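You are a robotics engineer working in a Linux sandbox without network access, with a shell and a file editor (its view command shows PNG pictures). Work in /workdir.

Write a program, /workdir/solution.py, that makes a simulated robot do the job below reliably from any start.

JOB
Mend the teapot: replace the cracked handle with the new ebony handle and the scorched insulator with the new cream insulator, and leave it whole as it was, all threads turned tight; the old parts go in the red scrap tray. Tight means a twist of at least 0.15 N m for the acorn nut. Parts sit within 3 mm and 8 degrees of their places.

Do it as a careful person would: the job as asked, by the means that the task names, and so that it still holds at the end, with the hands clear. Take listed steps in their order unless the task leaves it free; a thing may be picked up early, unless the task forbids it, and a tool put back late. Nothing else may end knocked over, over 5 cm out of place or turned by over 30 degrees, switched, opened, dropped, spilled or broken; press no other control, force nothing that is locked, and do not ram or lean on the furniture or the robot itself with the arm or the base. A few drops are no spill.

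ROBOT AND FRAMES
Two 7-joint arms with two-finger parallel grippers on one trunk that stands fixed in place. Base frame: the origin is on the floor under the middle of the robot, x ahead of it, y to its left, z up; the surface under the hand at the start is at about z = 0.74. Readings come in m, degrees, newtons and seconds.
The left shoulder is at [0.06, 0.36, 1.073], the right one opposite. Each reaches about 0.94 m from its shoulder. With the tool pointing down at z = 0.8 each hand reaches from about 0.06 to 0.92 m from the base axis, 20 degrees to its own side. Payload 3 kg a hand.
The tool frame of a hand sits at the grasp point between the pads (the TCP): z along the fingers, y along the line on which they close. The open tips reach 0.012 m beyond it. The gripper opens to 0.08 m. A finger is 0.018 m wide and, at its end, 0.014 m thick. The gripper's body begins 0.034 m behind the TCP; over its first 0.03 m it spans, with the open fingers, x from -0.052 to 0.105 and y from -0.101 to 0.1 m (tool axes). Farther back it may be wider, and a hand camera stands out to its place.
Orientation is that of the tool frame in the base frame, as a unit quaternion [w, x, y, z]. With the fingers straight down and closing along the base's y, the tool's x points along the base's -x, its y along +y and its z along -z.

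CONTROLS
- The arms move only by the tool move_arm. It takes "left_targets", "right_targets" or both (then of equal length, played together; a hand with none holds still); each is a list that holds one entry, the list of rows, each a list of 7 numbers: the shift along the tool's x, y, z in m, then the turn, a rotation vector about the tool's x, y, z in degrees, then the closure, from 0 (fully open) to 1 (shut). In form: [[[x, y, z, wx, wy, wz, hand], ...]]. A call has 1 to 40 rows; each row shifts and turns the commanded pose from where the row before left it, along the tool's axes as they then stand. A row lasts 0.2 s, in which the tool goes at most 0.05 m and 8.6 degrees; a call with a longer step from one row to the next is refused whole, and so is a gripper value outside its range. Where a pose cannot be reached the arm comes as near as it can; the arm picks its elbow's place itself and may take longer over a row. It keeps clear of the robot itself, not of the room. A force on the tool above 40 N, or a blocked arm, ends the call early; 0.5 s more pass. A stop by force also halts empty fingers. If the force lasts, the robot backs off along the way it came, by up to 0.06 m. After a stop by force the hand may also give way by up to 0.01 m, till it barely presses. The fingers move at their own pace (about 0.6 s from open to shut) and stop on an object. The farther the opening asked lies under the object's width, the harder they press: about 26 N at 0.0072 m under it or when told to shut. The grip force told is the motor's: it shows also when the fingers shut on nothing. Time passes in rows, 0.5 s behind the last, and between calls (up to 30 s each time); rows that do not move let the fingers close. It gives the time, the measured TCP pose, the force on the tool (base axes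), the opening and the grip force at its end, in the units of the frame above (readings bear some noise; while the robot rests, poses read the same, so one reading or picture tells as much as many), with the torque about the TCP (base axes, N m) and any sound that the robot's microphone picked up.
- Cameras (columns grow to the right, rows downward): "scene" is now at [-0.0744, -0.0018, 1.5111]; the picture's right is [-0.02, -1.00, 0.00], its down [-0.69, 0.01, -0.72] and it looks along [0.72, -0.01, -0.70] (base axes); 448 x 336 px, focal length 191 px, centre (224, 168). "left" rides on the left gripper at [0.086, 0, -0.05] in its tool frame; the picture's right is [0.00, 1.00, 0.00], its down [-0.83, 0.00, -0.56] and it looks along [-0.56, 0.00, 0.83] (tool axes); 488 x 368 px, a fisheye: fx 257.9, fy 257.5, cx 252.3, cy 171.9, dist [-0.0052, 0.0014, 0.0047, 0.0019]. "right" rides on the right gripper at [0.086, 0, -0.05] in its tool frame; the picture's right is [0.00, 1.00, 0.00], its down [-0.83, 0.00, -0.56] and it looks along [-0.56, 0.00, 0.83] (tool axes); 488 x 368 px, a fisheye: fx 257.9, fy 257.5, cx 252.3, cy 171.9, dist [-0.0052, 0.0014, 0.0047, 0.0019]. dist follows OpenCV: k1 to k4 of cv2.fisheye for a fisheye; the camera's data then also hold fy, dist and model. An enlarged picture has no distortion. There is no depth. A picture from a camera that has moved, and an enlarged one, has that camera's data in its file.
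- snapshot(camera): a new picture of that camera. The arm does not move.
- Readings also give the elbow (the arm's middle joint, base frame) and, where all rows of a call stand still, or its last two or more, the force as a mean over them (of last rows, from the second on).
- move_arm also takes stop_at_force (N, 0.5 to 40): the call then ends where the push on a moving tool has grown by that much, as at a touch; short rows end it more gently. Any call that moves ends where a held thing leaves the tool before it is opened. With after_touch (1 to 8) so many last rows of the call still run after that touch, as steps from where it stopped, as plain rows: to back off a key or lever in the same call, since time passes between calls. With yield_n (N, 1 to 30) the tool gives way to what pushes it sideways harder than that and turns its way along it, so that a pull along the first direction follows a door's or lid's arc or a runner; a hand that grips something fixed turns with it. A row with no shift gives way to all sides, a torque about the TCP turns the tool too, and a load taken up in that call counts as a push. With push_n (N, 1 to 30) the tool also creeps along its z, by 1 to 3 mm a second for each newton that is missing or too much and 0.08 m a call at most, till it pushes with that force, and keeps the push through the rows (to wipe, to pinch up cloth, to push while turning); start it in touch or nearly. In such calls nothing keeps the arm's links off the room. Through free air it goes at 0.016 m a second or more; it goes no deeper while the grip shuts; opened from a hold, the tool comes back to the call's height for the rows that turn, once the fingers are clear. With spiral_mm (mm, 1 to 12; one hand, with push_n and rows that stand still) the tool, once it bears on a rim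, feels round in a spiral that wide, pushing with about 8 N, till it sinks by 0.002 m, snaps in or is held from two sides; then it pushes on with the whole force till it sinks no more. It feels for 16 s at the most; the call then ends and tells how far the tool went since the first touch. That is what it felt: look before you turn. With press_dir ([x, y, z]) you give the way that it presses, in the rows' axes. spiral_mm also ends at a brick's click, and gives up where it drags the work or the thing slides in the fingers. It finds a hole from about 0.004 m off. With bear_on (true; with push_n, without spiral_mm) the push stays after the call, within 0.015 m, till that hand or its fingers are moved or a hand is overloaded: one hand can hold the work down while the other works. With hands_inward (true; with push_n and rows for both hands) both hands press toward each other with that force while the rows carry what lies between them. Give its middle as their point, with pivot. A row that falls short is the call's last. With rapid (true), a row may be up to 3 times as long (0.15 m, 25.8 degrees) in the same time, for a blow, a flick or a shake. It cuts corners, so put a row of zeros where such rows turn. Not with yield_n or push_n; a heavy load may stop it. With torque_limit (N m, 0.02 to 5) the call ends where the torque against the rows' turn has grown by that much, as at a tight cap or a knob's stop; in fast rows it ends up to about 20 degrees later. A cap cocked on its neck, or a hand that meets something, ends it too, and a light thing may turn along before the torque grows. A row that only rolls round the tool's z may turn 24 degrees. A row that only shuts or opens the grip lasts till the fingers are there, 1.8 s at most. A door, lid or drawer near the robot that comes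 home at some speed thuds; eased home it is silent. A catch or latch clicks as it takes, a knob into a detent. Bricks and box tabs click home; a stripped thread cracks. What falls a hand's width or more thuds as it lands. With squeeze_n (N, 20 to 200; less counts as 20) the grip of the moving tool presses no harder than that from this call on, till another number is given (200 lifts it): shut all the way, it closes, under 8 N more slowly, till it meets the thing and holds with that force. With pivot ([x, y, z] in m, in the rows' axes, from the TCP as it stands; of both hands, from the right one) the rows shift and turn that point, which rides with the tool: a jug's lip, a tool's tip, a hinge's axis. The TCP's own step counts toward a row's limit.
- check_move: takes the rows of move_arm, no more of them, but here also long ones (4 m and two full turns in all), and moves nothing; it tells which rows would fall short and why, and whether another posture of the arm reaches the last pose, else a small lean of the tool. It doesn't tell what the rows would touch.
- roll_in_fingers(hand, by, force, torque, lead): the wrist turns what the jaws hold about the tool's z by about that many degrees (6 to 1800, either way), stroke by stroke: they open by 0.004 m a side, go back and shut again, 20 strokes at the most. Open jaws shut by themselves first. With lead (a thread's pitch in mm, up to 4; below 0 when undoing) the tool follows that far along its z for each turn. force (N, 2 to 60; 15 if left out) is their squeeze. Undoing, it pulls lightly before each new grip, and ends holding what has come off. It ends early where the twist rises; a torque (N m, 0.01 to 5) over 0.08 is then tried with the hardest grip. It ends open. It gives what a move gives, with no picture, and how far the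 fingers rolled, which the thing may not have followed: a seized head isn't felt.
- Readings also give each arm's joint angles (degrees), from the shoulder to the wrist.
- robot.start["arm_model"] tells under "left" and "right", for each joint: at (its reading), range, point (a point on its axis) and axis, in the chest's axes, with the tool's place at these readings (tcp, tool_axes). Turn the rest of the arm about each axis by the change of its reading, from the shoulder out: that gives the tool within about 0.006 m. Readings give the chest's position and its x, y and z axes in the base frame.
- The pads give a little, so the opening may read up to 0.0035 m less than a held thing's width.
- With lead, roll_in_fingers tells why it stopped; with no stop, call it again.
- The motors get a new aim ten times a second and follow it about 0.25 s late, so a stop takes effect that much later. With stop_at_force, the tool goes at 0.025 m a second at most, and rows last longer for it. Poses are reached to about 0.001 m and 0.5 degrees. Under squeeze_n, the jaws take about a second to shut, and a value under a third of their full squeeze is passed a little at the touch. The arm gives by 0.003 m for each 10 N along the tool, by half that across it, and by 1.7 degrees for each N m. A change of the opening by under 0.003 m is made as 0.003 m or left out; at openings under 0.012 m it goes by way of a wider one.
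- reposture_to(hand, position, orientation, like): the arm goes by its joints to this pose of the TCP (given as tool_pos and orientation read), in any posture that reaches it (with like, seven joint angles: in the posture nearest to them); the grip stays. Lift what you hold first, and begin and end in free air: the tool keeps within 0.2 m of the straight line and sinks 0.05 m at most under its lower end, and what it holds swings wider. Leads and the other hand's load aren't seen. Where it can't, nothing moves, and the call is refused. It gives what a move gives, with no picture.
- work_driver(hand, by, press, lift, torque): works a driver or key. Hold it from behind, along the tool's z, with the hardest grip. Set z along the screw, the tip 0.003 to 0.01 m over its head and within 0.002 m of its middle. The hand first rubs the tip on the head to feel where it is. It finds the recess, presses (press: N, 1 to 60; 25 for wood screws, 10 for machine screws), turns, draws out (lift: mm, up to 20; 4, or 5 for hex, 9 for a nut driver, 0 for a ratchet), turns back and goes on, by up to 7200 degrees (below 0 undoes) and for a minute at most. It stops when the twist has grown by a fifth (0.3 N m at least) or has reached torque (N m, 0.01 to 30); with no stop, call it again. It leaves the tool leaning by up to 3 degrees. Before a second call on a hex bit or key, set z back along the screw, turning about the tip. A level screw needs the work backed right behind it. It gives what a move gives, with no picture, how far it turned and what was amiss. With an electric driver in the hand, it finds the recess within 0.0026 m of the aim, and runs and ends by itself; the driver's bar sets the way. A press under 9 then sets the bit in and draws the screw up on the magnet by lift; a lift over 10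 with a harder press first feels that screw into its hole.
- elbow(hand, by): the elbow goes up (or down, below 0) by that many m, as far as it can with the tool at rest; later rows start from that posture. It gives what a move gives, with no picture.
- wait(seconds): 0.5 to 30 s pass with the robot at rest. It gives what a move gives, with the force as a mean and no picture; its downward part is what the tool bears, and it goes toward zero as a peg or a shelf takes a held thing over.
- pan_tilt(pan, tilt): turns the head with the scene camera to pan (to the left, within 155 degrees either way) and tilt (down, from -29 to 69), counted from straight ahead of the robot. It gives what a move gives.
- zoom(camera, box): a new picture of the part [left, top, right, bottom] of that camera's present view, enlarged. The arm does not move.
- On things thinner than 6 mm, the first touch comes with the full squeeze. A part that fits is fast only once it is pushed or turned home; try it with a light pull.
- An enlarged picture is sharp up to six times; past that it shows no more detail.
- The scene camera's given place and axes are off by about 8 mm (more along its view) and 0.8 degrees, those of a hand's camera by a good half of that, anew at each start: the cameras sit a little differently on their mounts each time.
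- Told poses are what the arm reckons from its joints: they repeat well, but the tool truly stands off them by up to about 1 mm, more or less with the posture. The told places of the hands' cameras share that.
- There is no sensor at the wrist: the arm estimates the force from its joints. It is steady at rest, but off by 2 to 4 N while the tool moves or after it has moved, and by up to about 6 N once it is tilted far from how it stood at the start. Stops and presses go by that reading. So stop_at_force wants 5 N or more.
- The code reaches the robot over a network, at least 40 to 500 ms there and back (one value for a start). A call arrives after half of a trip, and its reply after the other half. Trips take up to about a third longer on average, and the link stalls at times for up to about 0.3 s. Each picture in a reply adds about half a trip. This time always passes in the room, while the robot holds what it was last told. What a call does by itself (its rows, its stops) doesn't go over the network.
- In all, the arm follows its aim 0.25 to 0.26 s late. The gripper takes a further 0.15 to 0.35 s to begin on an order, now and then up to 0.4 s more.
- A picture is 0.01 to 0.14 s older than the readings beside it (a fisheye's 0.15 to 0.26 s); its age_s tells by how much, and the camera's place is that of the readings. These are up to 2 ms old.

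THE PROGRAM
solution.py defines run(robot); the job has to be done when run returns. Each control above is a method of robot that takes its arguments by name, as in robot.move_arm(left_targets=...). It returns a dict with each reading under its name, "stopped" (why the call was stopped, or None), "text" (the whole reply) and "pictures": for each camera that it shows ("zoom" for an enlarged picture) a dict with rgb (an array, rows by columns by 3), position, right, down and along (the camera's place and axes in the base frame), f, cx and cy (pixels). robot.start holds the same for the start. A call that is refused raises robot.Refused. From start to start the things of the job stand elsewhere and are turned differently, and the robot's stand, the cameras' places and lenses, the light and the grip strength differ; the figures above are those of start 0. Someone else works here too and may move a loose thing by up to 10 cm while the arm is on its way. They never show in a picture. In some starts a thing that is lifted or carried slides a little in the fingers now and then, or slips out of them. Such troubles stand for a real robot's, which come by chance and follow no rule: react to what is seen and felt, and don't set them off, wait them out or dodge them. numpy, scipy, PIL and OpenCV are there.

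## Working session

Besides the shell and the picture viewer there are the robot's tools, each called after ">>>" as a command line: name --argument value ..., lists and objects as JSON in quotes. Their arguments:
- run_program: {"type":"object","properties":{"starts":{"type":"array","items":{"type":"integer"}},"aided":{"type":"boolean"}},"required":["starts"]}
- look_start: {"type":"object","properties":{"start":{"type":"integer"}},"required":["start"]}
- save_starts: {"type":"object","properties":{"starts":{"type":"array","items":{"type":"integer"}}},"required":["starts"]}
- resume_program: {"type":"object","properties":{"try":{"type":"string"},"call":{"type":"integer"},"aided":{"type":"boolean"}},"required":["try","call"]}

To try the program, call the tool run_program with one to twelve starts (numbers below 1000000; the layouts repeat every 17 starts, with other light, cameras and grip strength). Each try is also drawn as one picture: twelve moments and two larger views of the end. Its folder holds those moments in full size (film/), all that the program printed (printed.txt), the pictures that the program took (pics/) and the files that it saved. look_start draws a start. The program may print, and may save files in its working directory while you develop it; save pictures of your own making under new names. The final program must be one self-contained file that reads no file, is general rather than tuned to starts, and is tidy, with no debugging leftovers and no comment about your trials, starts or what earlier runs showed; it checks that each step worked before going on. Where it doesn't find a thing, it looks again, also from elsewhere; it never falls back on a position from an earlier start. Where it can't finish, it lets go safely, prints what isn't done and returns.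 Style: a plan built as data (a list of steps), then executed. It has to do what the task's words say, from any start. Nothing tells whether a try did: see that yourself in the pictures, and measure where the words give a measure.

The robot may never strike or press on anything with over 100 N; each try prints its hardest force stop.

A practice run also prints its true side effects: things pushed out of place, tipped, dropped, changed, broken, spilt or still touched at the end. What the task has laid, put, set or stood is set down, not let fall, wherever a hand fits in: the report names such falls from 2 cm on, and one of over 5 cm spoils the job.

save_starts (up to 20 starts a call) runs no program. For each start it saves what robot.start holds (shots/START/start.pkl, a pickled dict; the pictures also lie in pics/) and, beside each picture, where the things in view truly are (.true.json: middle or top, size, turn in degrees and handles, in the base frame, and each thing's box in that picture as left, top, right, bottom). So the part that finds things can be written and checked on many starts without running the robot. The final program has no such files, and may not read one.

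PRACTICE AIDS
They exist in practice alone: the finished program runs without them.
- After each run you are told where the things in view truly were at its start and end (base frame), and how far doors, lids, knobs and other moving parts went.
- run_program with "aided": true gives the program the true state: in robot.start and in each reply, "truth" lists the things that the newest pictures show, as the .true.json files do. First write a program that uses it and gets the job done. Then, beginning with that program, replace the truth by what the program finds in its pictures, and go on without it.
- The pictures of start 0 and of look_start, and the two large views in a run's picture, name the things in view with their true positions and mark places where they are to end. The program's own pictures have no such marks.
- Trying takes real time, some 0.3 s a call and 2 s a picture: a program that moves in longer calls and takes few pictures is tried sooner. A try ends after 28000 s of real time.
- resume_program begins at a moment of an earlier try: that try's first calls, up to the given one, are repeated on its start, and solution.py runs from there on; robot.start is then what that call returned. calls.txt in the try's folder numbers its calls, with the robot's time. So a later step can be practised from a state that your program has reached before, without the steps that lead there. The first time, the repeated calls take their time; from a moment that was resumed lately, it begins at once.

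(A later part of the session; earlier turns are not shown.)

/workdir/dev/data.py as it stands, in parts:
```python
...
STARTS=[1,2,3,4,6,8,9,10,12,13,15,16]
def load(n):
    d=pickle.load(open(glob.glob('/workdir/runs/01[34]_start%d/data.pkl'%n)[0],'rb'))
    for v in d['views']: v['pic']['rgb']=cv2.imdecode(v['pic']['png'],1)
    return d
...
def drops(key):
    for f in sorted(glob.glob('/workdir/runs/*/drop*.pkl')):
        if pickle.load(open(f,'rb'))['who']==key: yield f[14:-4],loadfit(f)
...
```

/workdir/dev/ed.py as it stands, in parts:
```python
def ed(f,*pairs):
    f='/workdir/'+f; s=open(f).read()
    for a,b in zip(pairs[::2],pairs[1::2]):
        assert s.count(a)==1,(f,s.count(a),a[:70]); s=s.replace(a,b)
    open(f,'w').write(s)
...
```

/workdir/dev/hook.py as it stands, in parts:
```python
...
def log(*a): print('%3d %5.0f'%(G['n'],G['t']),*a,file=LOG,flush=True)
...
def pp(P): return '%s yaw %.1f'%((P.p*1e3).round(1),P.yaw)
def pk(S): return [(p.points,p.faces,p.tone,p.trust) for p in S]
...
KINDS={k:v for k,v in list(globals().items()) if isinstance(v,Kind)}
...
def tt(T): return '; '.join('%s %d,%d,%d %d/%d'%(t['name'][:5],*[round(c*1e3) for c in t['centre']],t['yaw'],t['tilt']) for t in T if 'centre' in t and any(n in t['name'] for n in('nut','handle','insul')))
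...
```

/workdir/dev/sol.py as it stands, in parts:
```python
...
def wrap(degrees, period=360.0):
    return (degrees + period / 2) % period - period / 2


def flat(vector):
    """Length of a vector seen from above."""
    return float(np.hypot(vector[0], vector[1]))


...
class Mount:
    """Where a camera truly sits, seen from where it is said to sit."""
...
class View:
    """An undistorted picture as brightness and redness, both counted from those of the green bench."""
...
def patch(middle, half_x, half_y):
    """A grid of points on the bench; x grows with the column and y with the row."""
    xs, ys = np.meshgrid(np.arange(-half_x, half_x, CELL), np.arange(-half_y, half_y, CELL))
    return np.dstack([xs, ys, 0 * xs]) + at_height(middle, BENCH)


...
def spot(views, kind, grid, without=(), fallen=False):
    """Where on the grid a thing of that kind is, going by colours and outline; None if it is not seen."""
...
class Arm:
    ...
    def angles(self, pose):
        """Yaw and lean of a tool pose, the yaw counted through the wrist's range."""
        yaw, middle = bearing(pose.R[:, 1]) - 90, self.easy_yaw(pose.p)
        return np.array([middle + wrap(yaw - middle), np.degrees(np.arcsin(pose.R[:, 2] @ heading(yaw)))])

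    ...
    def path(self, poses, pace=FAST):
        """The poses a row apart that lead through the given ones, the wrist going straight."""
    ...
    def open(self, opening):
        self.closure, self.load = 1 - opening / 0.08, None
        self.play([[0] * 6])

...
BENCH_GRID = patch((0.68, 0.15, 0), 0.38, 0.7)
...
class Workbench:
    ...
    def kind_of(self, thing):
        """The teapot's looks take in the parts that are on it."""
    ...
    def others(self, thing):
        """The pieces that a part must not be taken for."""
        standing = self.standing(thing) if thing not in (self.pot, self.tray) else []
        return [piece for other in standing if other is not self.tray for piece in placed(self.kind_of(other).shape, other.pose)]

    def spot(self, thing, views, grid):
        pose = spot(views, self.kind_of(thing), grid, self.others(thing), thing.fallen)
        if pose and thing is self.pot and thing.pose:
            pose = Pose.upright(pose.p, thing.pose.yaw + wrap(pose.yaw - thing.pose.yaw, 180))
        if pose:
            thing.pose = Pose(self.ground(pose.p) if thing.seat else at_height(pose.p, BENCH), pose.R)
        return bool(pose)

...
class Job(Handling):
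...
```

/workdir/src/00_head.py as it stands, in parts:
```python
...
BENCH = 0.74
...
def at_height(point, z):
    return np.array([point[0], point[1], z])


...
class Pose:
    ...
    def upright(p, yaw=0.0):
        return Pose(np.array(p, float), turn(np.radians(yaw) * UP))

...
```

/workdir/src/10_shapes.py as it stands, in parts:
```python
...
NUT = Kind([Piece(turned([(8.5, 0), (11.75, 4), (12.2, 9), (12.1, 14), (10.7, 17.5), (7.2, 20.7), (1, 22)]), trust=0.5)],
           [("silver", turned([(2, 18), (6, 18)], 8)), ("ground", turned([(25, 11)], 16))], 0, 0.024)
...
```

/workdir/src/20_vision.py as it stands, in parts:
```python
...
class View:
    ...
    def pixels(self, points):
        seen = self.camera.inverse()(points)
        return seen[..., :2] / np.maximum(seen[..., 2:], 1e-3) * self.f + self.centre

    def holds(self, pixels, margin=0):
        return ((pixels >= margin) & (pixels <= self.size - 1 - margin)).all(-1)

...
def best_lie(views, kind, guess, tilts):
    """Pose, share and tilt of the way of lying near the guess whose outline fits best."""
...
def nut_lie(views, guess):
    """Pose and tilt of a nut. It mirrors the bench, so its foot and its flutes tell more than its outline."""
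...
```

```bash
cd /workdir; cat dev/hook.py; cat dev/mk.py dev/build.sh dev/lg.sh dev/ed.py
```

```text
# ================= dev hook
import pickle,time,base64,traceback,sys
np.set_printoptions(suppress=True,linewidth=200,precision=4)
STATE=None; UNTIL=99; MAXTRY=4
LOG=open('log.txt','w'); G={'n':0,'t':0,'v':0,'truth':[]}
def log(*a): print('%3d %5.0f'%(G['n'],G['t']),*a,file=LOG,flush=True)
class Proxy:
    def __init__(s,r): s._r=r; s.start=r.start; s.Refused=r.Refused
    def __getattr__(s,k):
        def f(**kw):
            G['n']+=1; d=getattr(s._r,k)(**kw); G['t']=d.get('t',G['t']); G['d']=d
            if d.get('pictures'): G['pic']=list(d['pictures'].values())[0]; G['truth']=d.get('truth') or []
            if k=='move_arm':
                a='left' if 'left_targets' in kw else 'right'; w,x,y,z=d[a+'_orientation']; R=Rotation.from_quat([x,y,z,w]).as_matrix()
                who=[f.name for f in traceback.extract_stack()[-6:-2] if f.name not in('attempt','run','wrapped')]
                skip=('tool_pos','orientation','ft_force','_torque','opening','gripper_force','joint angles','elbow','chest','head pan','t: ','mean force')
                log(' ',a[0].upper(),'/'.join(who[-2:]),(np.array(d[a+'_tool_pos'])*1e3).round(1),'y%.0f'%wrap(bearing(R[:,1])-90),'o%.1f'%(d[a+'_opening']*1e3),'F',np.array(d[a+'_ft_force']),'Tz',d[a+'_torque'][2],*(['STOP',d['stopped']] if d['stopped'] else []),*[l[:160] for l in d['text'].split('\n') if l and not d['stopped'] and not any(k in l[:24] for k in skip) and any(k in l for k in('sound','heard','short','slid'))])
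            return d
        return f
_vi=View.__init__
def vi(s,picture,*a,**k):
    _vi(s,picture,*a,**k); s.rgb=picture['rgb']; G['v']+=1; s.id=G['v']; s.truth=G['truth']; s.pic={k:v for k,v in picture.items() if k!='rgb'}
View.__init__=vi
def pp(P): return '%s yaw %.1f'%((P.p*1e3).round(1),P.yaw)
def pk(S): return [(p.points,p.faces,p.tone,p.trust) for p in S]
_refine=refine
def refine(views,shape,pose,spread,*a,**k):
    P,q=_refine(views,shape,pose,spread,*a,**k); who=[f.name for f in traceback.extract_stack()[:-1] if f.name not in('settle','<listcomp>','<genexpr>','<lambda>')][-1]
    if who!='spot' and not(who=='calibrate' and len(views)==1):
        log('FIT',who,[v.id for v in views],pp(P),'q%.2f'%q)
        pickle.dump(dict(who=who,shape=pk(shape),pose=(P.p,P.R),prior=G.get('prior'),q=q,views=[dict(png=cv2.imencode('.png',v.rgb)[1],pic=v.pic,told=(v.told.p,v.told.R),err=(v.mount.error.p,v.mount.error.R),blockers=pk(v.blockers),truth=v.truth) for v in views]),open('fit%03d.pkl'%views[-1].id,'wb'))
        T=['%s %d,%d,%d %d/%d'%(t['name'][:5],*[round(c*1e3) for c in t['centre']],t['yaw'],t['tilt']) for t in views[-1].truth if 'centre' in t and any(n in t['name'] for n in('nut','handle','insul')) and flat(np.array(t['centre'])-P.p)<.08]
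        if T: log('   T','; '.join(T))
    return P,q
_settle=settle
def settle(views,shape,pose,*a,**k):
    G['prior']=(pose.p,pose.R); return _settle(views,shape,pose,*a,**k)
_spot=Job.spot
def jspot(s,thing,views,grid):
    r=_spot(s,thing,views,grid); log('SPOT',thing.name,[v.id for v in views],r and pp(thing.pose))
    pickle.dump(dict(who=thing.name,views=[dict(png=cv2.imencode('.png',v.rgb)[1],pic=v.pic,told=(v.told.p,v.told.R),err=(v.mount.error.p,v.mount.error.R),blockers=pk(v.blockers),truth=v.truth) for v in views]),open('spot%03d.pkl'%views[-1].id,'wb'))
    return r
Job.spot=jspot
KINDS={k:v for k,v in list(globals().items()) if isinstance(v,Kind)}
def enc(v):
    if isinstance(v,Pose): return ('P',v.p,v.R)
    if isinstance(v,Mount): return ('M',enc(v.error),v.doubt)
    if isinstance(v,Thing): return ('T',v.name)
    if isinstance(v,Kind): return ('K',[k for k in KINDS if KINDS[k] is v][0])
    if isinstance(v,dict): return {k:enc(x) for k,x in v.items() if k not in('robot','other','arms','things','portraits','rgb')}
    return v
def dec(v,job):
    if isinstance(v,tuple) and isinstance(v[0],str): return Pose(*v[1:]) if v[0]=='P' else Mount(dec(v[1],job),v[2]) if v[0]=='M' else job.things[v[1]] if v[0]=='T' else KINDS[v[1]]
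    if isinstance(v,dict): return {k:dec(x,job) for k,x in v.items()}
    return v
def run(robot):
    global ATTEMPTS
    ATTEMPTS=MAXTRY; t0=time.time(); robot=Proxy(robot); first=0
    if STATE:
        import zlib; S=pickle.loads(zlib.decompress(base64.b64decode(STATE))); now=robot.wait(seconds=.5)
        robot.start=dict(now,pictures={k:dict(a['lens'],rgb=np.zeros((368,488,3))) for k,a in S['arms'].items()})
    job=Job(robot)
    if STATE:
        first=S['next']; job.__dict__.update(dec(S['job'],job))
        for k,a in S['arms'].items(): a.pop('lens'); job.arms[k].__dict__.update(dec(a,job)); job.arms[k].note(now)
        for k,a in S['things'].items(): job.things[k].__dict__.update(dec(a,job))
    if 'experiment' in globals(): return experiment(job)
    for i,step in list(enumerate(PLAN))[first:UNTIL]:
        log('=====',i,step[0]); ok=attempt(job,*step)
        if not ok: print('FAILED',i,step[0]); break
        pickle.dump(dict(next=i+1,call=G['n'],job=enc(job.__dict__),arms={k:enc(a.__dict__) for k,a in job.arms.items()},things={k:enc(a.__dict__) for k,a in job.things.items()}),open('state%02d.pkl'%(i+1),'wb'))
    print('wall %.0f cpu %.0f'%(time.time()-t0,time.process_time()))
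_bo=Job.back_off
def bo(s):
    log('TROUBLE',sys.exc_info()[1])
    for c in('left','right'):
        s.robot.snapshot(camera=c); cv2.imwrite('trouble%03d.jpg'%G['n'],G['pic']['rgb'][...,::-1]); log('   T',tt(G['truth']))
    _bo(s)
def tt(T): return '; '.join('%s %d,%d,%d %d/%d'%(t['name'][:5],*[round(c*1e3) for c in t['centre']],t['yaw'],t['tilt']) for t in T if 'centre' in t and any(n in t['name'] for n in('nut','handle','insul')))
Job.back_off=bo
#!/usr/bin/env python3
# mk.py [until=N] [tries=N] [state=runs/x/stateNN.pkl] [extra=file]
import sys,subprocess,pickle,base64,zlib
a=dict(x.split('=') for x in sys.argv[1:]); t='\nUNTIL=%s; MAXTRY=%s\n'%(a.get('until',99),a.get('tries','ATTEMPTS'))
if 'state' in a:
    raw=open(a['state'],'rb').read(); t+='STATE=%r\n'%base64.b64encode(zlib.compress(raw)); print('call',pickle.loads(raw)['call'])
if 'extra' in a: t+=open(a['extra']).read()
open('/tmp/tail.py','w').write(t); subprocess.run('dev/build.sh dev/hook.py /tmp/tail.py; rm -f log.txt',shell=True,cwd='/workdir')
#!/bin/sh
# build.sh [extra files appended]  -> solution.py ; always refreshes dev/sol.py
cd /workdir; cat src/*.py > dev/sol.py; cat src/*.py "$@" > solution.py; python3 -c "import solution"
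#!/bin/sh
# lg.sh folder firststep laststep : compact log
awk "/===== $2 /,/===== $(($3+1)) /" /workdir/runs/$1/log.txt | sed -e 's/stopped in row.*//' -e 's/  */ /g' | cut -c1-${4:-170}
def ed(f,*pairs):
    f='/workdir/'+f; s=open(f).read()
    for a,b in zip(pairs[::2],pairs[1::2]):
        assert s.count(a)==1,(f,s.count(a),a[:70]); s=s.replace(a,b)
    open(f,'w').write(s)
def fn(f,name,new):
    "replace a def (method or function) by name; new='' deletes it"
    import re
    f='/workdir/'+f; s=open(f).read(); m=list(re.finditer(r'^( *)def %s\('%name,s,re.M)); assert len(m)==1,(name,len(m)); m=m[0]; ind=len(m.group(1))
    e=re.compile(r'\n+(?= {0,%d}[^ \n])|\n*\Z'%ind).search(s,m.end())
    open(f,'w').write(s[:m.start()]+(new.strip('\n')+s[e.start():] if new else s[e.end():]))
```

```bash
cd /workdir && cat dev/data.py dev/t_spot.py dev/t1.py dev/t3.py dev/t2.py dev/x_drop.py dev/kin.py; nproc; free -g
```

```text
import pickle,glob,cv2,numpy as np
np.set_printoptions(suppress=True,linewidth=200,precision=3)
STARTS=[1,2,3,4,6,8,9,10,12,13,15,16]
def load(n):
    d=pickle.load(open(glob.glob('/workdir/runs/01[34]_start%d/data.pkl'%n)[0],'rb'))
    for v in d['views']: v['pic']['rgb']=cv2.imdecode(v['pic']['png'],1)
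    return d
def proj(p,X):
    q=(np.atleast_2d(X)-p['position'])@np.array([p['right'],p['down'],p['along']]).T
    return q[:,:2]/q[:,2:]*p['f']+[p['cx'],p['cy']]
def grid(ims,cols,size,out='/tmp/m.png'):
    T=[]
    for im in ims:
        if im.ndim==2: im=np.dstack([im]*3)
        s=size/max(im.shape[:2]); T.append(cv2.resize(np.clip(im,0,255).astype(np.uint8),None,fx=s,fy=s,interpolation=cv2.INTER_AREA if s<1 else cv2.INTER_CUBIC))
    h=max(t.shape[0] for t in T); w=max(t.shape[1] for t in T)
    T=[np.pad(t,((0,h-t.shape[0]),(0,w-t.shape[1]),(0,0))) for t in T]
    while len(T)%cols: T.append(0*T[0])
    cv2.imwrite(out,np.vstack([np.hstack(T[i:i+cols]) for i in range(0,len(T),cols)])[...,::-1])
def overlay(rgb,view,shape,pose,s=2,crop=True):
    import sol
    o=sol.Outline(view,shape,pose,4); off,cl=o.nearest_edges()
    im=cv2.resize(rgb,None,fx=s,fy=s,interpolation=cv2.INTER_CUBIC)
    for p,d,c in zip(o.pixels,off,cl):
        cv2.circle(im,tuple(np.rint(((p+.5)*s-.5)*16).astype(int)),14,(0,255,255) if c>.3 and abs(d)<1.5 else (255,0,255),-1,cv2.LINE_AA,4)
    if crop:
        lo=np.maximum((o.pixels.min(0)-15)*s,0).astype(int); hi=((o.pixels.max(0)+15)*s).astype(int); im=im[lo[1]:hi[1],lo[0]:hi[0]]
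    return im
def pieces(S):
    import sol
    out=[]
    for pts,f,t,tr in S:
        p=sol.Piece.__new__(sol.Piece); p.points,p.faces,p.tone,p.trust=pts,f,t,tr; out.append(p)
    return out
def loadfit(f):
    "fitNNN.pkl / spotNNN.pkl -> dict with live Views"
    import sol
    d=pickle.load(open(f,'rb')); V=[]; m=sol.Mount(sol.Pose(*d['views'][0]['err']),.001)
    for v in d['views']:
        rgb=cv2.imdecode(v['png'],1); w=sol.View(dict(v['pic'],rgb=rgb),m,sol.Pose(*v['told']),pieces(v['blockers'])); w.rgb=rgb; w.pic=v['pic']; w.truth=v['truth']; V.append(w)
    d['views']=V
    if 'shape' in d: d['shape']=pieces(d['shape']); d['pose']=sol.Pose(*d['pose']); d['prior']=d['prior'] and sol.Pose(*d['prior'])
    return d
def fits(pattern,who):
    for f in sorted(glob.glob('/workdir/runs/'+pattern+'/fit*.pkl')):
        if pickle.load(open(f,'rb'))['who'] in who: yield f[14:],loadfit(f)
def kindname(S):
    e=np.ptp(S[0].points,axis=0); return 'pot' if len(S)>5 else 'handle' if e[0]>.1 else 'nut' if e[2]>.02 else 'ring'
def drops(key):
    for f in sorted(glob.glob('/workdir/runs/*/drop*.pkl')):
        if pickle.load(open(f,'rb'))['who']==key: yield f[14:-4],loadfit(f)
def crop(v,p,r):
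    c=v.pixels(np.array(p)); h=int(r*v.f/np.linalg.norm(v.camera.p-p)); return cv2.getRectSubPix(v.rgb,(2*h,2*h),tuple(map(float,c)))
import sys,time; sys.path.insert(0,'/workdir/dev')
from data import *
from sol import *
FULL=POT.shape+placed(HANDLE.shape,Pose.upright([0,0,.139]))+[p for x in (STUD,-STUD) for K,z in ((RING,RING_SEAT),(NUT,NUT_SEAT)) for p in placed(K.shape,Pose.upright([x,0,z]))]
PK=Kind(FULL,POT.probes+[("dark",block((-60,-22,-10,0,10,22,60),(-3,3),[150]))],360)
G=patch([.68,.1],.38,.62)
def rep(Q,h,per): return ' none  ' if Q is None else '%3.0f %3.0f'%(flat(Q.p-h['centre'])*1e3,wrap(Q.yaw-h['yaw']-180,per) if per else 0)
for n in STARTS:
    d=load(n); T=d['truth']; V=[View(x['pic'],Mount()) for x in d['views'] if x['tag']=='tile']; t=time.time()
    P=spot(V,PK,G); out='%2d pot %s'%(n,rep(P,T['cracked handle'],360))
    for name,K in (('ebony handle',HANDLE),('cream insulator',RING),('red scrap tray',TRAY)):
        out+=' | %s %s'%(name[:5],rep(spot(V,K,G,placed(FULL,P) if P else []),T[name],K.period))
    print(out,'%.1fs'%(time.time()-t),end=' || ')
    for tag,name,K in (('potfar','cracked handle',PK),('barfar','ebony handle',HANDLE),('ringfar','cream insulator',RING),('trayfar','red scrap tray',TRAY)):
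        for x in d['views']:
            if x['tag']==tag: print(tag[:3],rep(spot([View(x['pic'],Mount())],K,patch(T[name]['centre'],.2,.2)),T[name],K.period),end=' ')
    print()
    if n==1:
        h=T['cracked handle']
        for v in (V[0],View([x for x in d['views'] if x['tag']=='potfar'][0]['pic'],Mount())):
            P,q=settle([v],FULL,Pose.upright(at_height(h['centre'],.74),h['yaw']+180),[.025,.025,.01,0,0,.05]); print(q,[round(float(v.showing(c,P(p/1000)[None]).mean()),2) for c,p in PK.probes])
from data import *; import sol,sys
from sol import *
def resting(K,mid,point,yaw,tilt):
    R=turn(np.radians(yaw)*UP)@turn([np.radians(tilt),0,0]); return Pose(point-at_height(R@(mid*UP),(K.shape[0].points@R.T)[:,2].min()),R)
BALL=np.random.default_rng(0).normal(size=(9000,3)); BALL/=np.linalg.norm(BALL,axis=1)[:,None]
def unit(v,e=1e-9): return v/np.hypot(np.linalg.norm(v,axis=-1,keepdims=True),e)
def fluting(view,pose,sig,nz,eps):
    centre,axis=pose(.01*UP),pose.R[:,2]; sight=view.camera.p-centre
    n=BALL[BALL@unit(unit(sight)+UP)>nz]; pts=centre+.012*n; px=view.pixels(pts)
    if not hasattr(view,'g%s'%sig):
        L=view.shades[...,0]; setattr(view,'g%s'%sig,np.dstack(np.gradient(L-cv2.GaussianBlur(L,(0,0),sig*view.f/np.linalg.norm(sight)))[::-1]).astype(np.float32))
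    s=unit(sample(getattr(view,'g%s'%sig),px[None])[0],eps); ar=np.cross(axis,n)
    a,b=((s*unit(view.pixels(pts+1e-4*w)-px)).sum(1)**2 for w in (ar,np.cross(n,ar)))
    return np.mean(a-b)/np.mean(a+b)
FOOT=[Piece(turned([(7.5,0),(7.5,.1)])),Piece(turned([(2.7,-.1),(2.7,0)],24))]
D=list(drops('acorn'))
V=[loadfit('/workdir/runs/019_start12/spot%03d.pkl'%n)['views'][0] for n in (34,37,35)]; D.append(('s12',dict(views=[0]+[v for v in V if v.holds(v.pixels(np.array([.525,-.126,.754])),20)],t=dict(centre=[.525,-.126,.754],tilt=48))))
for f,d in D:
    V=d['views'][1:]; c=np.array(d['t']['centre'])
    P,q=settle(V,NUT.shape,Pose.upright(at_height(c+[.004,-.003,0],BENCH)),[.007,.007,0,0,0,0])
    fits=[settle(V,placed(FOOT,resting(NUT,.01,np.zeros(3),0,139)),Pose.upright(P.p,y),[.002,.002,.001,0,0,.26]) for y in range(0,360,30)]; Q,s=max(fits,key=lambda x:x[1])
    print(f[4:],d['t']['tilt'],((P.p-c)[:2]*1e3).round(1),'%.2f'%q,'foot %.2f %d'%(s,Q.yaw),end=' ')
    for prm in ((.001,.6,.02),(.001,.78,.02),(.0006,.7,.01),(.002,.8,.03)):
        print('|',*['%.2f/%d'%max((np.mean([fluting(v,resting(NUT,.01,P.p,y,t),*prm) for v in V]),y) for y in range(0,360 if t else 1,10)) for t in (0,48)],end=' ')
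    print()
from data import *; import sol,sys
from sol import *
def resting(K,mid,point,yaw,tilt):
    R=turn(np.radians(yaw)*UP)@turn([np.radians(tilt),0,0]); return Pose(point-at_height(R@(mid*UP),(K.shape[0].points@R.T)[:,2].min()),R)
ims=[]
for f,d in drops('acorn'):
    V=d['views'][1:]; c=np.array(d['t']['centre'])
    P,q=settle(V,NUT.shape,Pose.upright(at_height(c+[.004,-.003,0],BENCH)),[.007,.007,0,0,0,0]); print(f[4:],d['t']['tilt'],end=' ')
    for r,h in ((8.3,2.8),(9,3.1),(8.7,3)):
        FOOT=placed([Piece(turned([(r,0),(r,.1)])),Piece(turned([(h,-.1),(h,0)],24))],resting(NUT,.01,np.zeros(3),0,139))
        Q,s=max([settle(V,FOOT,Pose.upright(P.p,y),[.002,.002,.001,0,0,.26]) for y in range(0,360,30)],key=lambda x:x[1]); print('| %.2f %d'%(s,Q.yaw),((Q.p-at_height(c,BENCH))*1e3).round(1),end=' ')
    print()
    if d['t']['tilt']==139: ims+=[overlay(v.rgb,v,FOOT+placed(NUT.shape,resting(NUT,.01,np.zeros(3),0,139)),Q,3) for v in V[:2]]
grid(ims,5,250)
from data import *; import sol,sys
ims=[]
for f in sys.argv[1:]:
    d=loadfit('/workdir/runs/'+f); ims+=[overlay(v.rgb,v,d['shape'],d['pose']) for v in d['views']]
grid(ims,min(len(ims),2 if len(ims)<5 else 4),600 if len(ims)<5 else 330)

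def dumpv(name,views,**k):
    pickle.dump(dict(k,views=[dict(png=cv2.imencode('.png',v.rgb)[1],pic=v.pic,told=(v.told.p,v.told.R),err=(v.mount.error.p,v.mount.error.R),blockers=pk(v.blockers),truth=v.truth) for v in views]),open(name,'wb'))
def experiment(job):
    robot=job.robot
    for step in PLAN[:6]:
        if not attempt(job,*step): return
    L,R=job.arms['left'],job.arms['right']; rng=np.random.default_rng(int(job.pot.pose.p[0]*1e5))
    for k,yaw in enumerate((90,0)):
        R.travel(Pose.tool((.5,.08,1.25),yaw)); w=View(robot.snapshot(camera='scene')['pictures']['scene'],job.head); c=w.pixels(R.pose([0,0,-.06]))
        v=View(robot.zoom(camera='scene',box=[int(x) for x in (*c-[56,42],*c+[56,42])])['pictures']['zoom'],job.head); dumpv('hand%d.pkl'%k,[v],tool=(R.pose.p,R.pose.R))
    home=job.things['left nut'].pose.p.copy(); n=0
    for name,key,count in (('left nut','acorn',7),('new insulator','cream',5),('ebony handle','ebony',3)):
        th=job.things[name]; p=th.pose.p
        def where(p):
            yaw=L.outward(p); L.travel(Pose.tool(L.within_reach(p-.04*heading(yaw),CRUISE),yaw)); v=L.look(p,.17); robot.snapshot(camera='left')
            T=[t for t in G['truth'] if key in t['name'] and .73<t['centre'][2]<.8]
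            return v,(T[0] if T else None)
        v,t=where(p)
        for i in range(count):
          try:
            if not t: break
            p=at_height(t['centre'],BENCH); th.pose=Pose.upright(p,t['yaw'])
            g=next((g for g in job.grips(th,[L]) if room_for_hand(g[3],job.pot.pose)>.003 and g[0]<22),None)
            if not g: print(name,'no grip'); break
            L.closure=.4; L.travel(g[3].raised(.03)); L.go(g[3],pace=.005,stop_at_force=10); L.closure=1.; L.play([[0]*6])
            at=home if key=='acorn' else job.free_place(L).p; h=rng.uniform(.06,.2)
            L.travel(Pose.tool(at_height(at,BENCH+h+.015),L.outward(at)+rng.uniform(-100,60),rng.uniform(0,35) if key!='ebony' else 10))
            if key=='ebony' and i: L.play([[0,0,0,-7,0,0]]*8)
            if key=='cream' and i%2: L.play([[0,0,0,-7,0,0]]*7) if h>.1 else None
            L.open(.05); robot.wait(seconds=3)
            if key=='ebony' and i: L.play([[0,0,0,7,0,0]]*8)
            if key=='cream' and i%2: L.play([[0,0,0,7,0,0]]*7) if h>.1 else None
            v,t=where(at)
            if not t: print(name,'gone'); break
            p=np.array(t['centre']); V=[v]; over=L.within_reach(p,.945)
            for s in (80,-10,-100,-185):
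                L.go(Pose.tool(over,L.outward(over)+s),still=2); V.append(L.look(p,.1 if key=='ebony' else .04))
            n+=1; dumpv('drop%02d.pkl'%n,V,who=key,t=t,at=at); log('DROP',key,'h%.2f'%h,'moved %.3f'%flat(p-at),t['centre'],t['yaw'],t['tilt'])
          except (Trouble,robot.Refused) as e: print(name,e); break
import numpy as np,pickle
from scipy.spatial.transform import Rotation as Rot
np.set_printoptions(suppress=True,linewidth=200,precision=3)
def down(yaw, tilt=0.0):
    return (Rot.from_euler('z', yaw, degrees=True) * Rot.from_quat([0, 1, 0, 0]) * Rot.from_euler('y', tilt, degrees=True)).as_matrix()
class Chain:
    def __init__(s,start,side):
        m=start['arm_model'][side]; s.side=side
        s.at=np.array(m['at']); s.range=np.array(m['range']); s.P=np.array(m['point'])+start['chest position']; s.A=np.array(m['axis']); s.A/=np.linalg.norm(s.A,axis=1)[:,None]
        s.tcp=np.array(m['tcp'])+start['chest position']; s.R=np.array(m['tool_axes']).T
    def fk(s,q):
        R=np.eye(3); t=np.zeros(3); P=[];A=[]
        Rs=Rot.from_rotvec(s.A*np.radians(q-s.at)[:,None]).as_matrix()
        for p,a,r in zip(s.P,s.A,Rs):
            P.append(R@p+t);A.append(R@a); t=t+R@(p-r@p); R=R@r
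        return R@s.tcp+t,R@s.R,np.array(P),np.array(A)
    def ik(s,p,R,q,n=60,fix3=None):
        q=np.array(q,float)
        if fix3 is not None: q[2]=fix3
        for i in range(n):
            c,Rc,P,A=s.fk(q)
            e=np.r_[p-c,0.3*Rot.from_matrix(R@Rc.T).as_rotvec()]
            err=np.linalg.norm(e)
            if err<2e-4: break
            J=np.vstack([np.cross(A,c-P).T,0.3*A.T])
            if fix3 is not None: J[:,2]=0
            q=np.clip(q+np.degrees(J.T@np.linalg.solve(J@J.T+1e-4*np.eye(6),e*min(1,0.06/err))),s.range[:,0]+3,s.range[:,1]-3)
        return q,err
    def balls(s,q):
        c,R,P,A=s.fk(q); b=A[5]*(1 if s.side=='right' else -1); f=A[4]*np.sign(A[4]@(P[5]-P[3]))
        L=[(P[5]+u*b-v*f,r) for u,v,r in [(0,0,.06),(.075,0,.06),(.085,.07,.04),(.08,.14,.04),(.05,.18,.055),(0,.24,.065),(0,.32,.07)]]+[(P[3],.11)]
        L+=[(c+R@[x,y,-z],r) for x,y,z,r in [(0,0,.14,.055),(0,0,.2,.06),(0,0,.25,.06),(0,.07,.07,.045),(0,-.07,.07,.045),(0,0,.07,.05),(.075,0,.065,.04)]]
        return np.array([l[0] for l in L]),np.array([l[1] for l in L])
def gap(a,b):
    D=np.linalg.norm(a[0][:,None]-b[0],axis=2)-a[1][:,None]-b[1]; return round(D.min(),3),tuple(map(int,np.unravel_index(D.argmin(),D.shape)))
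if __name__=='__main__':
    st=pickle.load(open('shots/0/start.pkl','rb')); L=Chain(st,'left');R=Chain(st,'right'); Z=np.array([0,0,1.])
    print(L.fk(np.array([35.8,31.3,-17.1,97.9,11.1,52.7,89.2]))[0])
    for f in (-20,0,20):
        ql,e=L.ik(np.array([.732,.16,.8155]),down(-140,-20),[20,20,0,100,0,60,-100],fix3=f); qr,e2=R.ik(np.array([.607,.047,.975]),down(-66),R.at)
        print('crash',ql,qr,gap(L.balls(ql),R.balls(qr)))
    qr,e=R.ik(np.array([.599,.051,.884]),down(38,-60),R.at); 
    for y in (-230,-120,-50):
        ql,e=L.ik(np.array([.684,.118,.909]),down(y),[20,20,0,100,0,60,y+25]); print('ok',gap(L.balls(ql),R.balls(qr)))
    for C in [(0.724,-0.081),(.705,.069),(.52,.22),(.51,.046),(.62,.1),(.66,.19)]:
      C=np.array([*C,0]); print(C)
      for sd in range(40,141,20):
        s=np.array([np.cos(np.radians(sd)),np.sin(np.radians(sd)),0]); out=[]
        for H,W,P,N,az,tl in [(L,R,C+.106*s+.815*Z,C-.044*s,sd-180,(30,45,60)),(R,L,C-.064*s+.885*Z,C+.044*s,sd,(50,65))]:
          for t in tl:
            best=None
            for f in (0,20,40):
                qh,e=H.ik(P,down(az,-t),[20,20,0,100,0,60,-70],fix3=f)
                g=9
                for y in (-90,-45,0,45,90):
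                  for z in (.909,.96):
                    qw,e2=W.ik(N+z*Z,down(y),[20,20,0,100,0,60,0],fix3=20)
                    g=min(g,gap(H.balls(qh),W.balls(qw))[0])
                out.append('%4d%s'%(g*1000,'!' if e>1e-3 or qh[3]<45 else ('w' if e2>1e-3 else ' ')))
            out.append('|')
        print(' ',sd,''.join(out))
2
               total        used        free      shared  buff/cache   available
Mem:               3           0           3           0           0           3
Swap:              0           0           0
```

```bash
cd /workdir && cat > /tmp/e.py <<'EOF'
from ed import *
ed('dev/hook.py',
"if who!='spot' and not(who=='calibrate' and len(views)==1):","if who not in('spot','best_lie','nut_lie') and not(who=='calibrate' and len(views)==1):",
"""KINDS={k:v for k,v in list(globals().items()) if isinstance(v,Kind)}
""","""_insp=Job.inspect
def jinsp(s,thing):
    G['last']=[]; _insp(s,thing); V=G.pop('last'); log('INSPECT',thing.name,[v.id for v in V],pp(thing.pose),'tilt',thing.tilt); log('   T',tt(G['truth']))
    pickle.dump(dict(who=thing.name,views=[vd(v) for v in V]),open('insp%03d.pkl'%V[-1].id,'wb'))
Job.inspect=jinsp
def vd(v): return dict(png=cv2.imencode('.png',v.rgb)[1],pic=v.pic,told=(v.told.p,v.told.R),err=(v.mount.error.p,v.mount.error.R),blockers=pk(v.blockers),truth=v.truth)
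def told(name,fmt):
    old=getattr(Job,name)
    def wrapped(s,*a,**k):
        r=old(s,*a,**k); log(name.upper(),fmt(r)); return r
    setattr(Job,name,wrapped)
told('gap_under',lambda r:r and round(r*1e3,1)); told('comes_free',str); told('work_place',pp)
told('best_grip',lambda g:g and '%s awk %.0f %s sq %s'%(g.arm.side,g.awkwardness,g.arm.angles(g.tool).round(),g.square))
_print=print
def print(*a,**k):
    _print(*a,**k)
    if not k: log('PRINT',*a)
""",
"""    if isinstance(v,Kind): return ('K',[k for k in KINDS if KINDS[k] is v][0])
""","",
"'portraits','rgb')","'portraits','rgb','kind')",
" else job.things[v[1]] if v[0]=='T' else KINDS[v[1]]"," else job.things[v[1]]",
"    log('TROUBLE',sys.exc_info()[1])\n","    log('TROUBLE')\n",
"s.truth=G['truth']; s.pic","G.get('last',[]).append(s); s.truth=G['truth']; s.pic",
)
EOF
PYTHONPATH=dev python3 /tmp/e.py && dev/mk.py && cat > dev/t_spot.py <<'EOF'
import sys,time; sys.path.insert(0,'/workdir/dev')
from data import *
from sol import *
class FR:
    def __init__(s,n): s.start=pickle.load(open('/workdir/shots/%d/start.pkl'%n,'rb'))
def rep(Q,h,per): return ' none  ' if Q is None else '%3.0f %3.0f'%(flat(Q.p-h['centre'])*1e3,wrap(Q.yaw-h['yaw']-180,per) if per else 0)
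NAMES={'teapot':'cracked handle','scrap tray':'red scrap tray','ebony handle':'ebony handle','new insulator':'cream insulator'}
if __name__=='__main__':
  for n in STARTS:
    d=load(n); T=d['truth']; J=Job(FR(n)); V=[View(x['pic'],J.head) for x in d['views'] if x['tag']=='tile']; t=time.time(); out='%2d'%n
    for name,tn in NAMES.items():
        th=J.things[name]; J.spot(th,V,BENCH_GRID); out+=' | %s %s'%(name[:5],rep(th.pose,T[tn],th.kind.period))
    print(out,'%.1fs'%(time.time()-t),end=' || ')
    for tag,name in (('potfar','teapot'),('barfar','ebony handle'),('ringfar','new insulator'),('trayfar','scrap tray')):
        for x in d['views']:
            th=J.things[name]
            if x['tag']==tag: print(tag[:3],rep(spot([View(x['pic'],Mount())],J.kind_of(th),patch(T[NAMES[name]]['centre'],.2,.2),J.others(th)),T[NAMES[name]],th.kind.period),end=' ')
    print()
EOF
python3 dev/t_spot.py
```

```text
 1 | teapo  19  -1 | scrap  15  -0 | ebony  19  -1 | new i  none   3.0s || pot   1  -0 pot   8  -1 bar   2   0 rin   5   0 tra   5  -0 
 2 | teapo   4  -1 | scrap  17  -0 | ebony   9   0 | new i   8   0 2.9s || pot   4  -1 pot   3  -0 bar   5   0 rin   4   0 tra   2   0 
 3 | teapo  13  -1 | scrap  10  -1 | ebony  17  -1 | new i  20   0 2.9s || pot   5   0 pot   1   0 bar   8  -0 rin   7   0 tra   3  -0 
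 4 | teapo  17   1 | scrap  19   0 | ebony  23   1 | new i  19   0 2.8s || pot   8   1 pot   6  -0 bar   7   0 rin  10   0 tra   8  -1 
 6 | teapo  21   1 | scrap  17   1 | ebony  16   1 | new i  16   0 2.8s || pot   2 180 pot   3 180 bar   1  -1 rin   4   0 tra   1   0 
 8 | teapo  15  -1 | scrap  12   0 | ebony  10  -0 | new i  15   0 2.9s || pot   7  -0 pot   6  -1 bar   5  -0 rin   5   0 tra   6  -0 
 9 | teapo  11   0 | scrap   2  -0 | ebony  17  -0 | new i   2   0 2.9s || pot   5   1 pot   5  -0 bar   6   0 rin   5   0 tra   5  -1 
10 | teapo  10   0 | scrap  15  -0 | ebony  14  -0 | new i  14   0 3.0s || pot   5   1 pot  15   1 bar   5  -0 rin   4   0 tra  15  -0 
12 | teapo  29   0 | scrap  14   0 | ebony  28   1 | new i  27   0 2.9s || pot   8   1 pot   6   1 bar   8   1 rin   4   0 tra   6   0 
13 | teapo  10  -0 | scrap  16  -1 | ebony  17  -0 | new i  none   2.9s || pot   1   0 pot   5   0 bar   3  -0 rin   2   0 tra   5   0 
15 | teapo  16  -1 | scrap  16  -1 | ebony  17  -1 | new i  15   0 2.9s || pot   3   0 pot   6  -0 bar   3  -0 rin   6   0 tra   8  -0 
16 | teapo  12   1 | scrap   9   0 | ebony  28   0 | new i  15   0 2.9s || pot   7 -179 pot   4   1 bar   5   0 rin   7   0 tra   3   1 
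```

```bash
cd /workdir && cat > dev/t_fall.py <<'EOF'
import sys,time; sys.path.insert(0,'/workdir/dev')
from t_spot import *
for key,name in (('acorn','left nut'),('cream','new insulator'),('ebony','ebony handle')):
  for f,d in drops(key):
    J=Job(FR(0)); th=J.things[name]; th.fallen=True; c=np.array(d['t']['centre']); t=time.time()
    v=d['views'][0]; inview=v.holds(v.pixels(c),10)
    pot=[x for x in v.truth if x['name']=='cracked handle']
    if pot: J.pot.pose=Pose.upright(at_height(pot[0]['centre'],BENCH),pot[0]['yaw']+180)
    r=J.spot(th,[v],patch(d['at'],.2,.2)); out='%s %s tilt %3d yaw %4d inview %d spot %s %.1fs'%(f[4:],key,d['t']['tilt'],d['t']['yaw'],inview,r and ((th.pose.p-c)[:2]*1e3).round(0),time.time()-t)
    if not r or flat(th.pose.p-c)>.02: th.pose=Pose.upright(at_height(c+[.003,.003,0],BENCH),d['t']['yaw'])
    V=d['views'][1:]; t=time.time()
    pose,q,tilt=best_lie(V,th.kind,th.pose,th.kind.tilts)
    if th.kind is NUT: pose,tilt=nut_lie(V,pose)
    print(out,'| lie',tilt,'%.2f'%q,((pose.p-c)[:2]*1e3).round(1),'yaw %d %.1fs'%(pose.yaw,time.time()-t))
EOF
python3 dev/t_fall.py
```

```text
start10/drop01 acorn tilt   0 yaw  -54 inview 1 spot [-2. -1.] 0.0s | lie 0 0.33 [-0.5 -0.5] yaw 0 0.6s
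start10/drop02 acorn tilt 139 yaw  144 inview 1 spot [6. 3.] 0.0s | lie 139 0.32 [ 0.6 -0.4] yaw -6 0.7s
start10/drop03 acorn tilt 139 yaw -178 inview 1 spot [ 4. -2.] 0.0s | lie 139 0.35 [ 0.1 -0.3] yaw -178 0.7s
start10/drop04 acorn tilt   0 yaw  136 inview 1 spot [-2.  1.] 0.0s | lie 0 0.33 [0.7 0.3] yaw 0 0.6s
start10/drop05 acorn tilt 139 yaw   86 inview 1 spot [-3.  1.] 0.0s | lie 139 0.31 [0.1 0. ] yaw 115 0.7s
start10/drop06 acorn tilt  48 yaw -109 inview 1 spot [-2.  2.] 0.0s | lie 48 0.30 [-0.1  1.1] yaw 5 0.7s
start10/drop07 acorn tilt 139 yaw -158 inview 1 spot [-0. -4.] 0.0s | lie 139 0.40 [-0.4 -0.4] yaw 174 0.7s
start7/drop01 acorn tilt   0 yaw  -27 inview 1 spot [-4. -1.] 0.0s | lie 0 0.32 [-0.6 -1. ] yaw 0 0.6s
start7/drop02 acorn tilt 139 yaw -139 inview 1 spot [-288.  -96.] 0.0s | lie 139 0.43 [-2.3  0.3] yaw -75 0.6s
start8/drop01 acorn tilt   0 yaw  160 inview 1 spot [-3.  3.] 0.0s | lie 0 0.28 [-0.3  0.6] yaw 0 0.6s
start8/drop02 acorn tilt   0 yaw  167 inview 1 spot [ 16. 160.] 0.0s | lie 0 0.28 [-0.5  0.4] yaw 167 0.7s
start0/drop01 cream tilt   0 yaw   21 inview 1 spot [-1.  0.] 0.1s | lie 0 0.94 [0.1 0.1] yaw 86 0.6s
start0/drop02 cream tilt   0 yaw   28 inview 1 spot [-3. -0.] 0.1s | lie 0 0.88 [-0.4  0.5] yaw 106 0.6s
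start0/drop03 cream tilt   0 yaw   38 inview 1 spot [-0.  0.] 0.1s | lie 0 0.87 [-0.3  0.4] yaw 97 0.6s
start0/drop04 cream tilt  90 yaw  -82 inview 0 spot False 0.0s | lie 90 0.84 [-0.5 -0.4] yaw -82 0.6s
start0/drop05 cream tilt  90 yaw -136 inview 1 spot [1. 1.] 0.1s | lie 90 0.92 [-0.4  0.2] yaw -135 0.6s
start10/drop08 cream tilt 180 yaw   46 inview 1 spot [-0. -0.] 0.3s | lie 0 0.90 [-0.1 -0.7] yaw 84 0.6s
start10/drop09 cream tilt  90 yaw  -60 inview 1 spot [-286.  125.] 0.3s | lie 90 0.89 [ 0.5 -0.3] yaw -59 0.6s
start10/drop10 cream tilt  90 yaw  116 inview 0 spot [-381.  236.] 0.3s | lie 90 0.93 [-0.3  0.2] yaw 115 0.6s
start10/drop11 cream tilt  90 yaw  116 inview 0 spot [-381.  237.] 0.2s | lie 90 0.86 [-0.3 -0. ] yaw 115 0.6s
start10/drop12 cream tilt  90 yaw  116 inview 0 spot [-381.  237.] 0.3s | lie 90 0.81 [-0.4  0.2] yaw 115 0.6s
start7/drop03 cream tilt   0 yaw  125 inview 1 spot False 0.0s | lie 0 0.75 [-2.3  0.4] yaw 125 0.6s
start7/drop04 cream tilt   0 yaw -167 inview 1 spot [-2.  1.] 0.1s | lie 0 0.64 [-1.5  0.6] yaw 76 0.6s
start7/drop05 cream tilt   0 yaw -154 inview 1 spot [-4.  0.] 0.2s | lie 0 0.80 [-1.9 -0.1] yaw 0 0.6s
start7/drop06 cream tilt  90 yaw   46 inview 1 spot [-3.  1.] 0.1s | lie 90 0.61 [-2.2  0.9] yaw -133 0.6s
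start7/drop07 cream tilt  90 yaw  121 inview 1 spot [-3.  1.] 0.1s | lie 90 0.67 [-2.4  0.4] yaw -58 0.6s
start8/drop03 cream tilt   0 yaw    1 inview 1 spot [-1.  0.] 0.2s | lie 0 0.75 [-0.6  0.3] yaw 87 0.6s
start8/drop04 cream tilt  90 yaw  -48 inview 1 spot [-1.  1.] 0.2s | lie 90 0.59 [-0.1  0.7] yaw -49 0.6s
start8/drop05 cream tilt  90 yaw   26 inview 1 spot [1. 1.] 0.2s | lie 90 0.75 [-0.3  0.2] yaw 25 0.6s
start8/drop06 cream tilt   0 yaw  172 inview 1 spot [0. 1.] 0.2s | lie 0 0.68 [-0.2  0.1] yaw 0 0.6s
start8/drop07 cream tilt   0 yaw   55 inview 1 spot [-1. -0.] 0.2s | lie 0 0.71 [-0.1 -0.4] yaw 83 0.6s
start0/drop06 ebony tilt   0 yaw   54 inview 1 spot [ 0. -0.] 0.2s | lie 0 0.88 [-0.4 -0. ] yaw 54 0.1s
start0/drop07 ebony tilt   0 yaw    5 inview 1 spot [1. 1.] 0.2s | lie 0 0.98 [-0.5  0.3] yaw 4 0.1s
start0/drop08 ebony tilt   0 yaw   -9 inview 1 spot [0. 0.] 0.2s | lie 0 0.98 [-0.6  0.1] yaw 171 0.1s
start10/drop13 ebony tilt   0 yaw   89 inview 1 spot [ 1. -0.] 0.3s | lie 0 0.92 [-0.1  0. ] yaw 89 0.1s
start10/drop14 ebony tilt  90 yaw  169 inview 1 spot [0. 0.] 0.1s | lie 90 0.96 [-0.  -0.2] yaw 169 0.2s
start10/drop15 ebony tilt   0 yaw  120 inview 1 spot [1. 0.] 0.2s | lie 0 0.85 [ 0.1 -0.2] yaw 119 0.1s
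start7/drop08 ebony tilt   0 yaw    7 inview 1 spot [-3.  1.] 0.2s | lie 0 0.91 [-2.4  0.9] yaw 7 0.2s
start8/drop08 ebony tilt   0 yaw -144 inview 1 spot [-0.  1.] 0.3s | lie 0 0.85 [-0.3 -0.1] yaw 35 0.1s
start8/drop09 ebony tilt  90 yaw  164 inview 1 spot [0. 0.] 0.2s | lie 90 0.76 [-0.   0.2] yaw 164 0.2s
start8/drop10 ebony tilt  90 yaw -145 inview 1 spot [-1.  0.] 0.1s | lie 90 0.77 [-0.7 -0.3] yaw 35 0.2s
```

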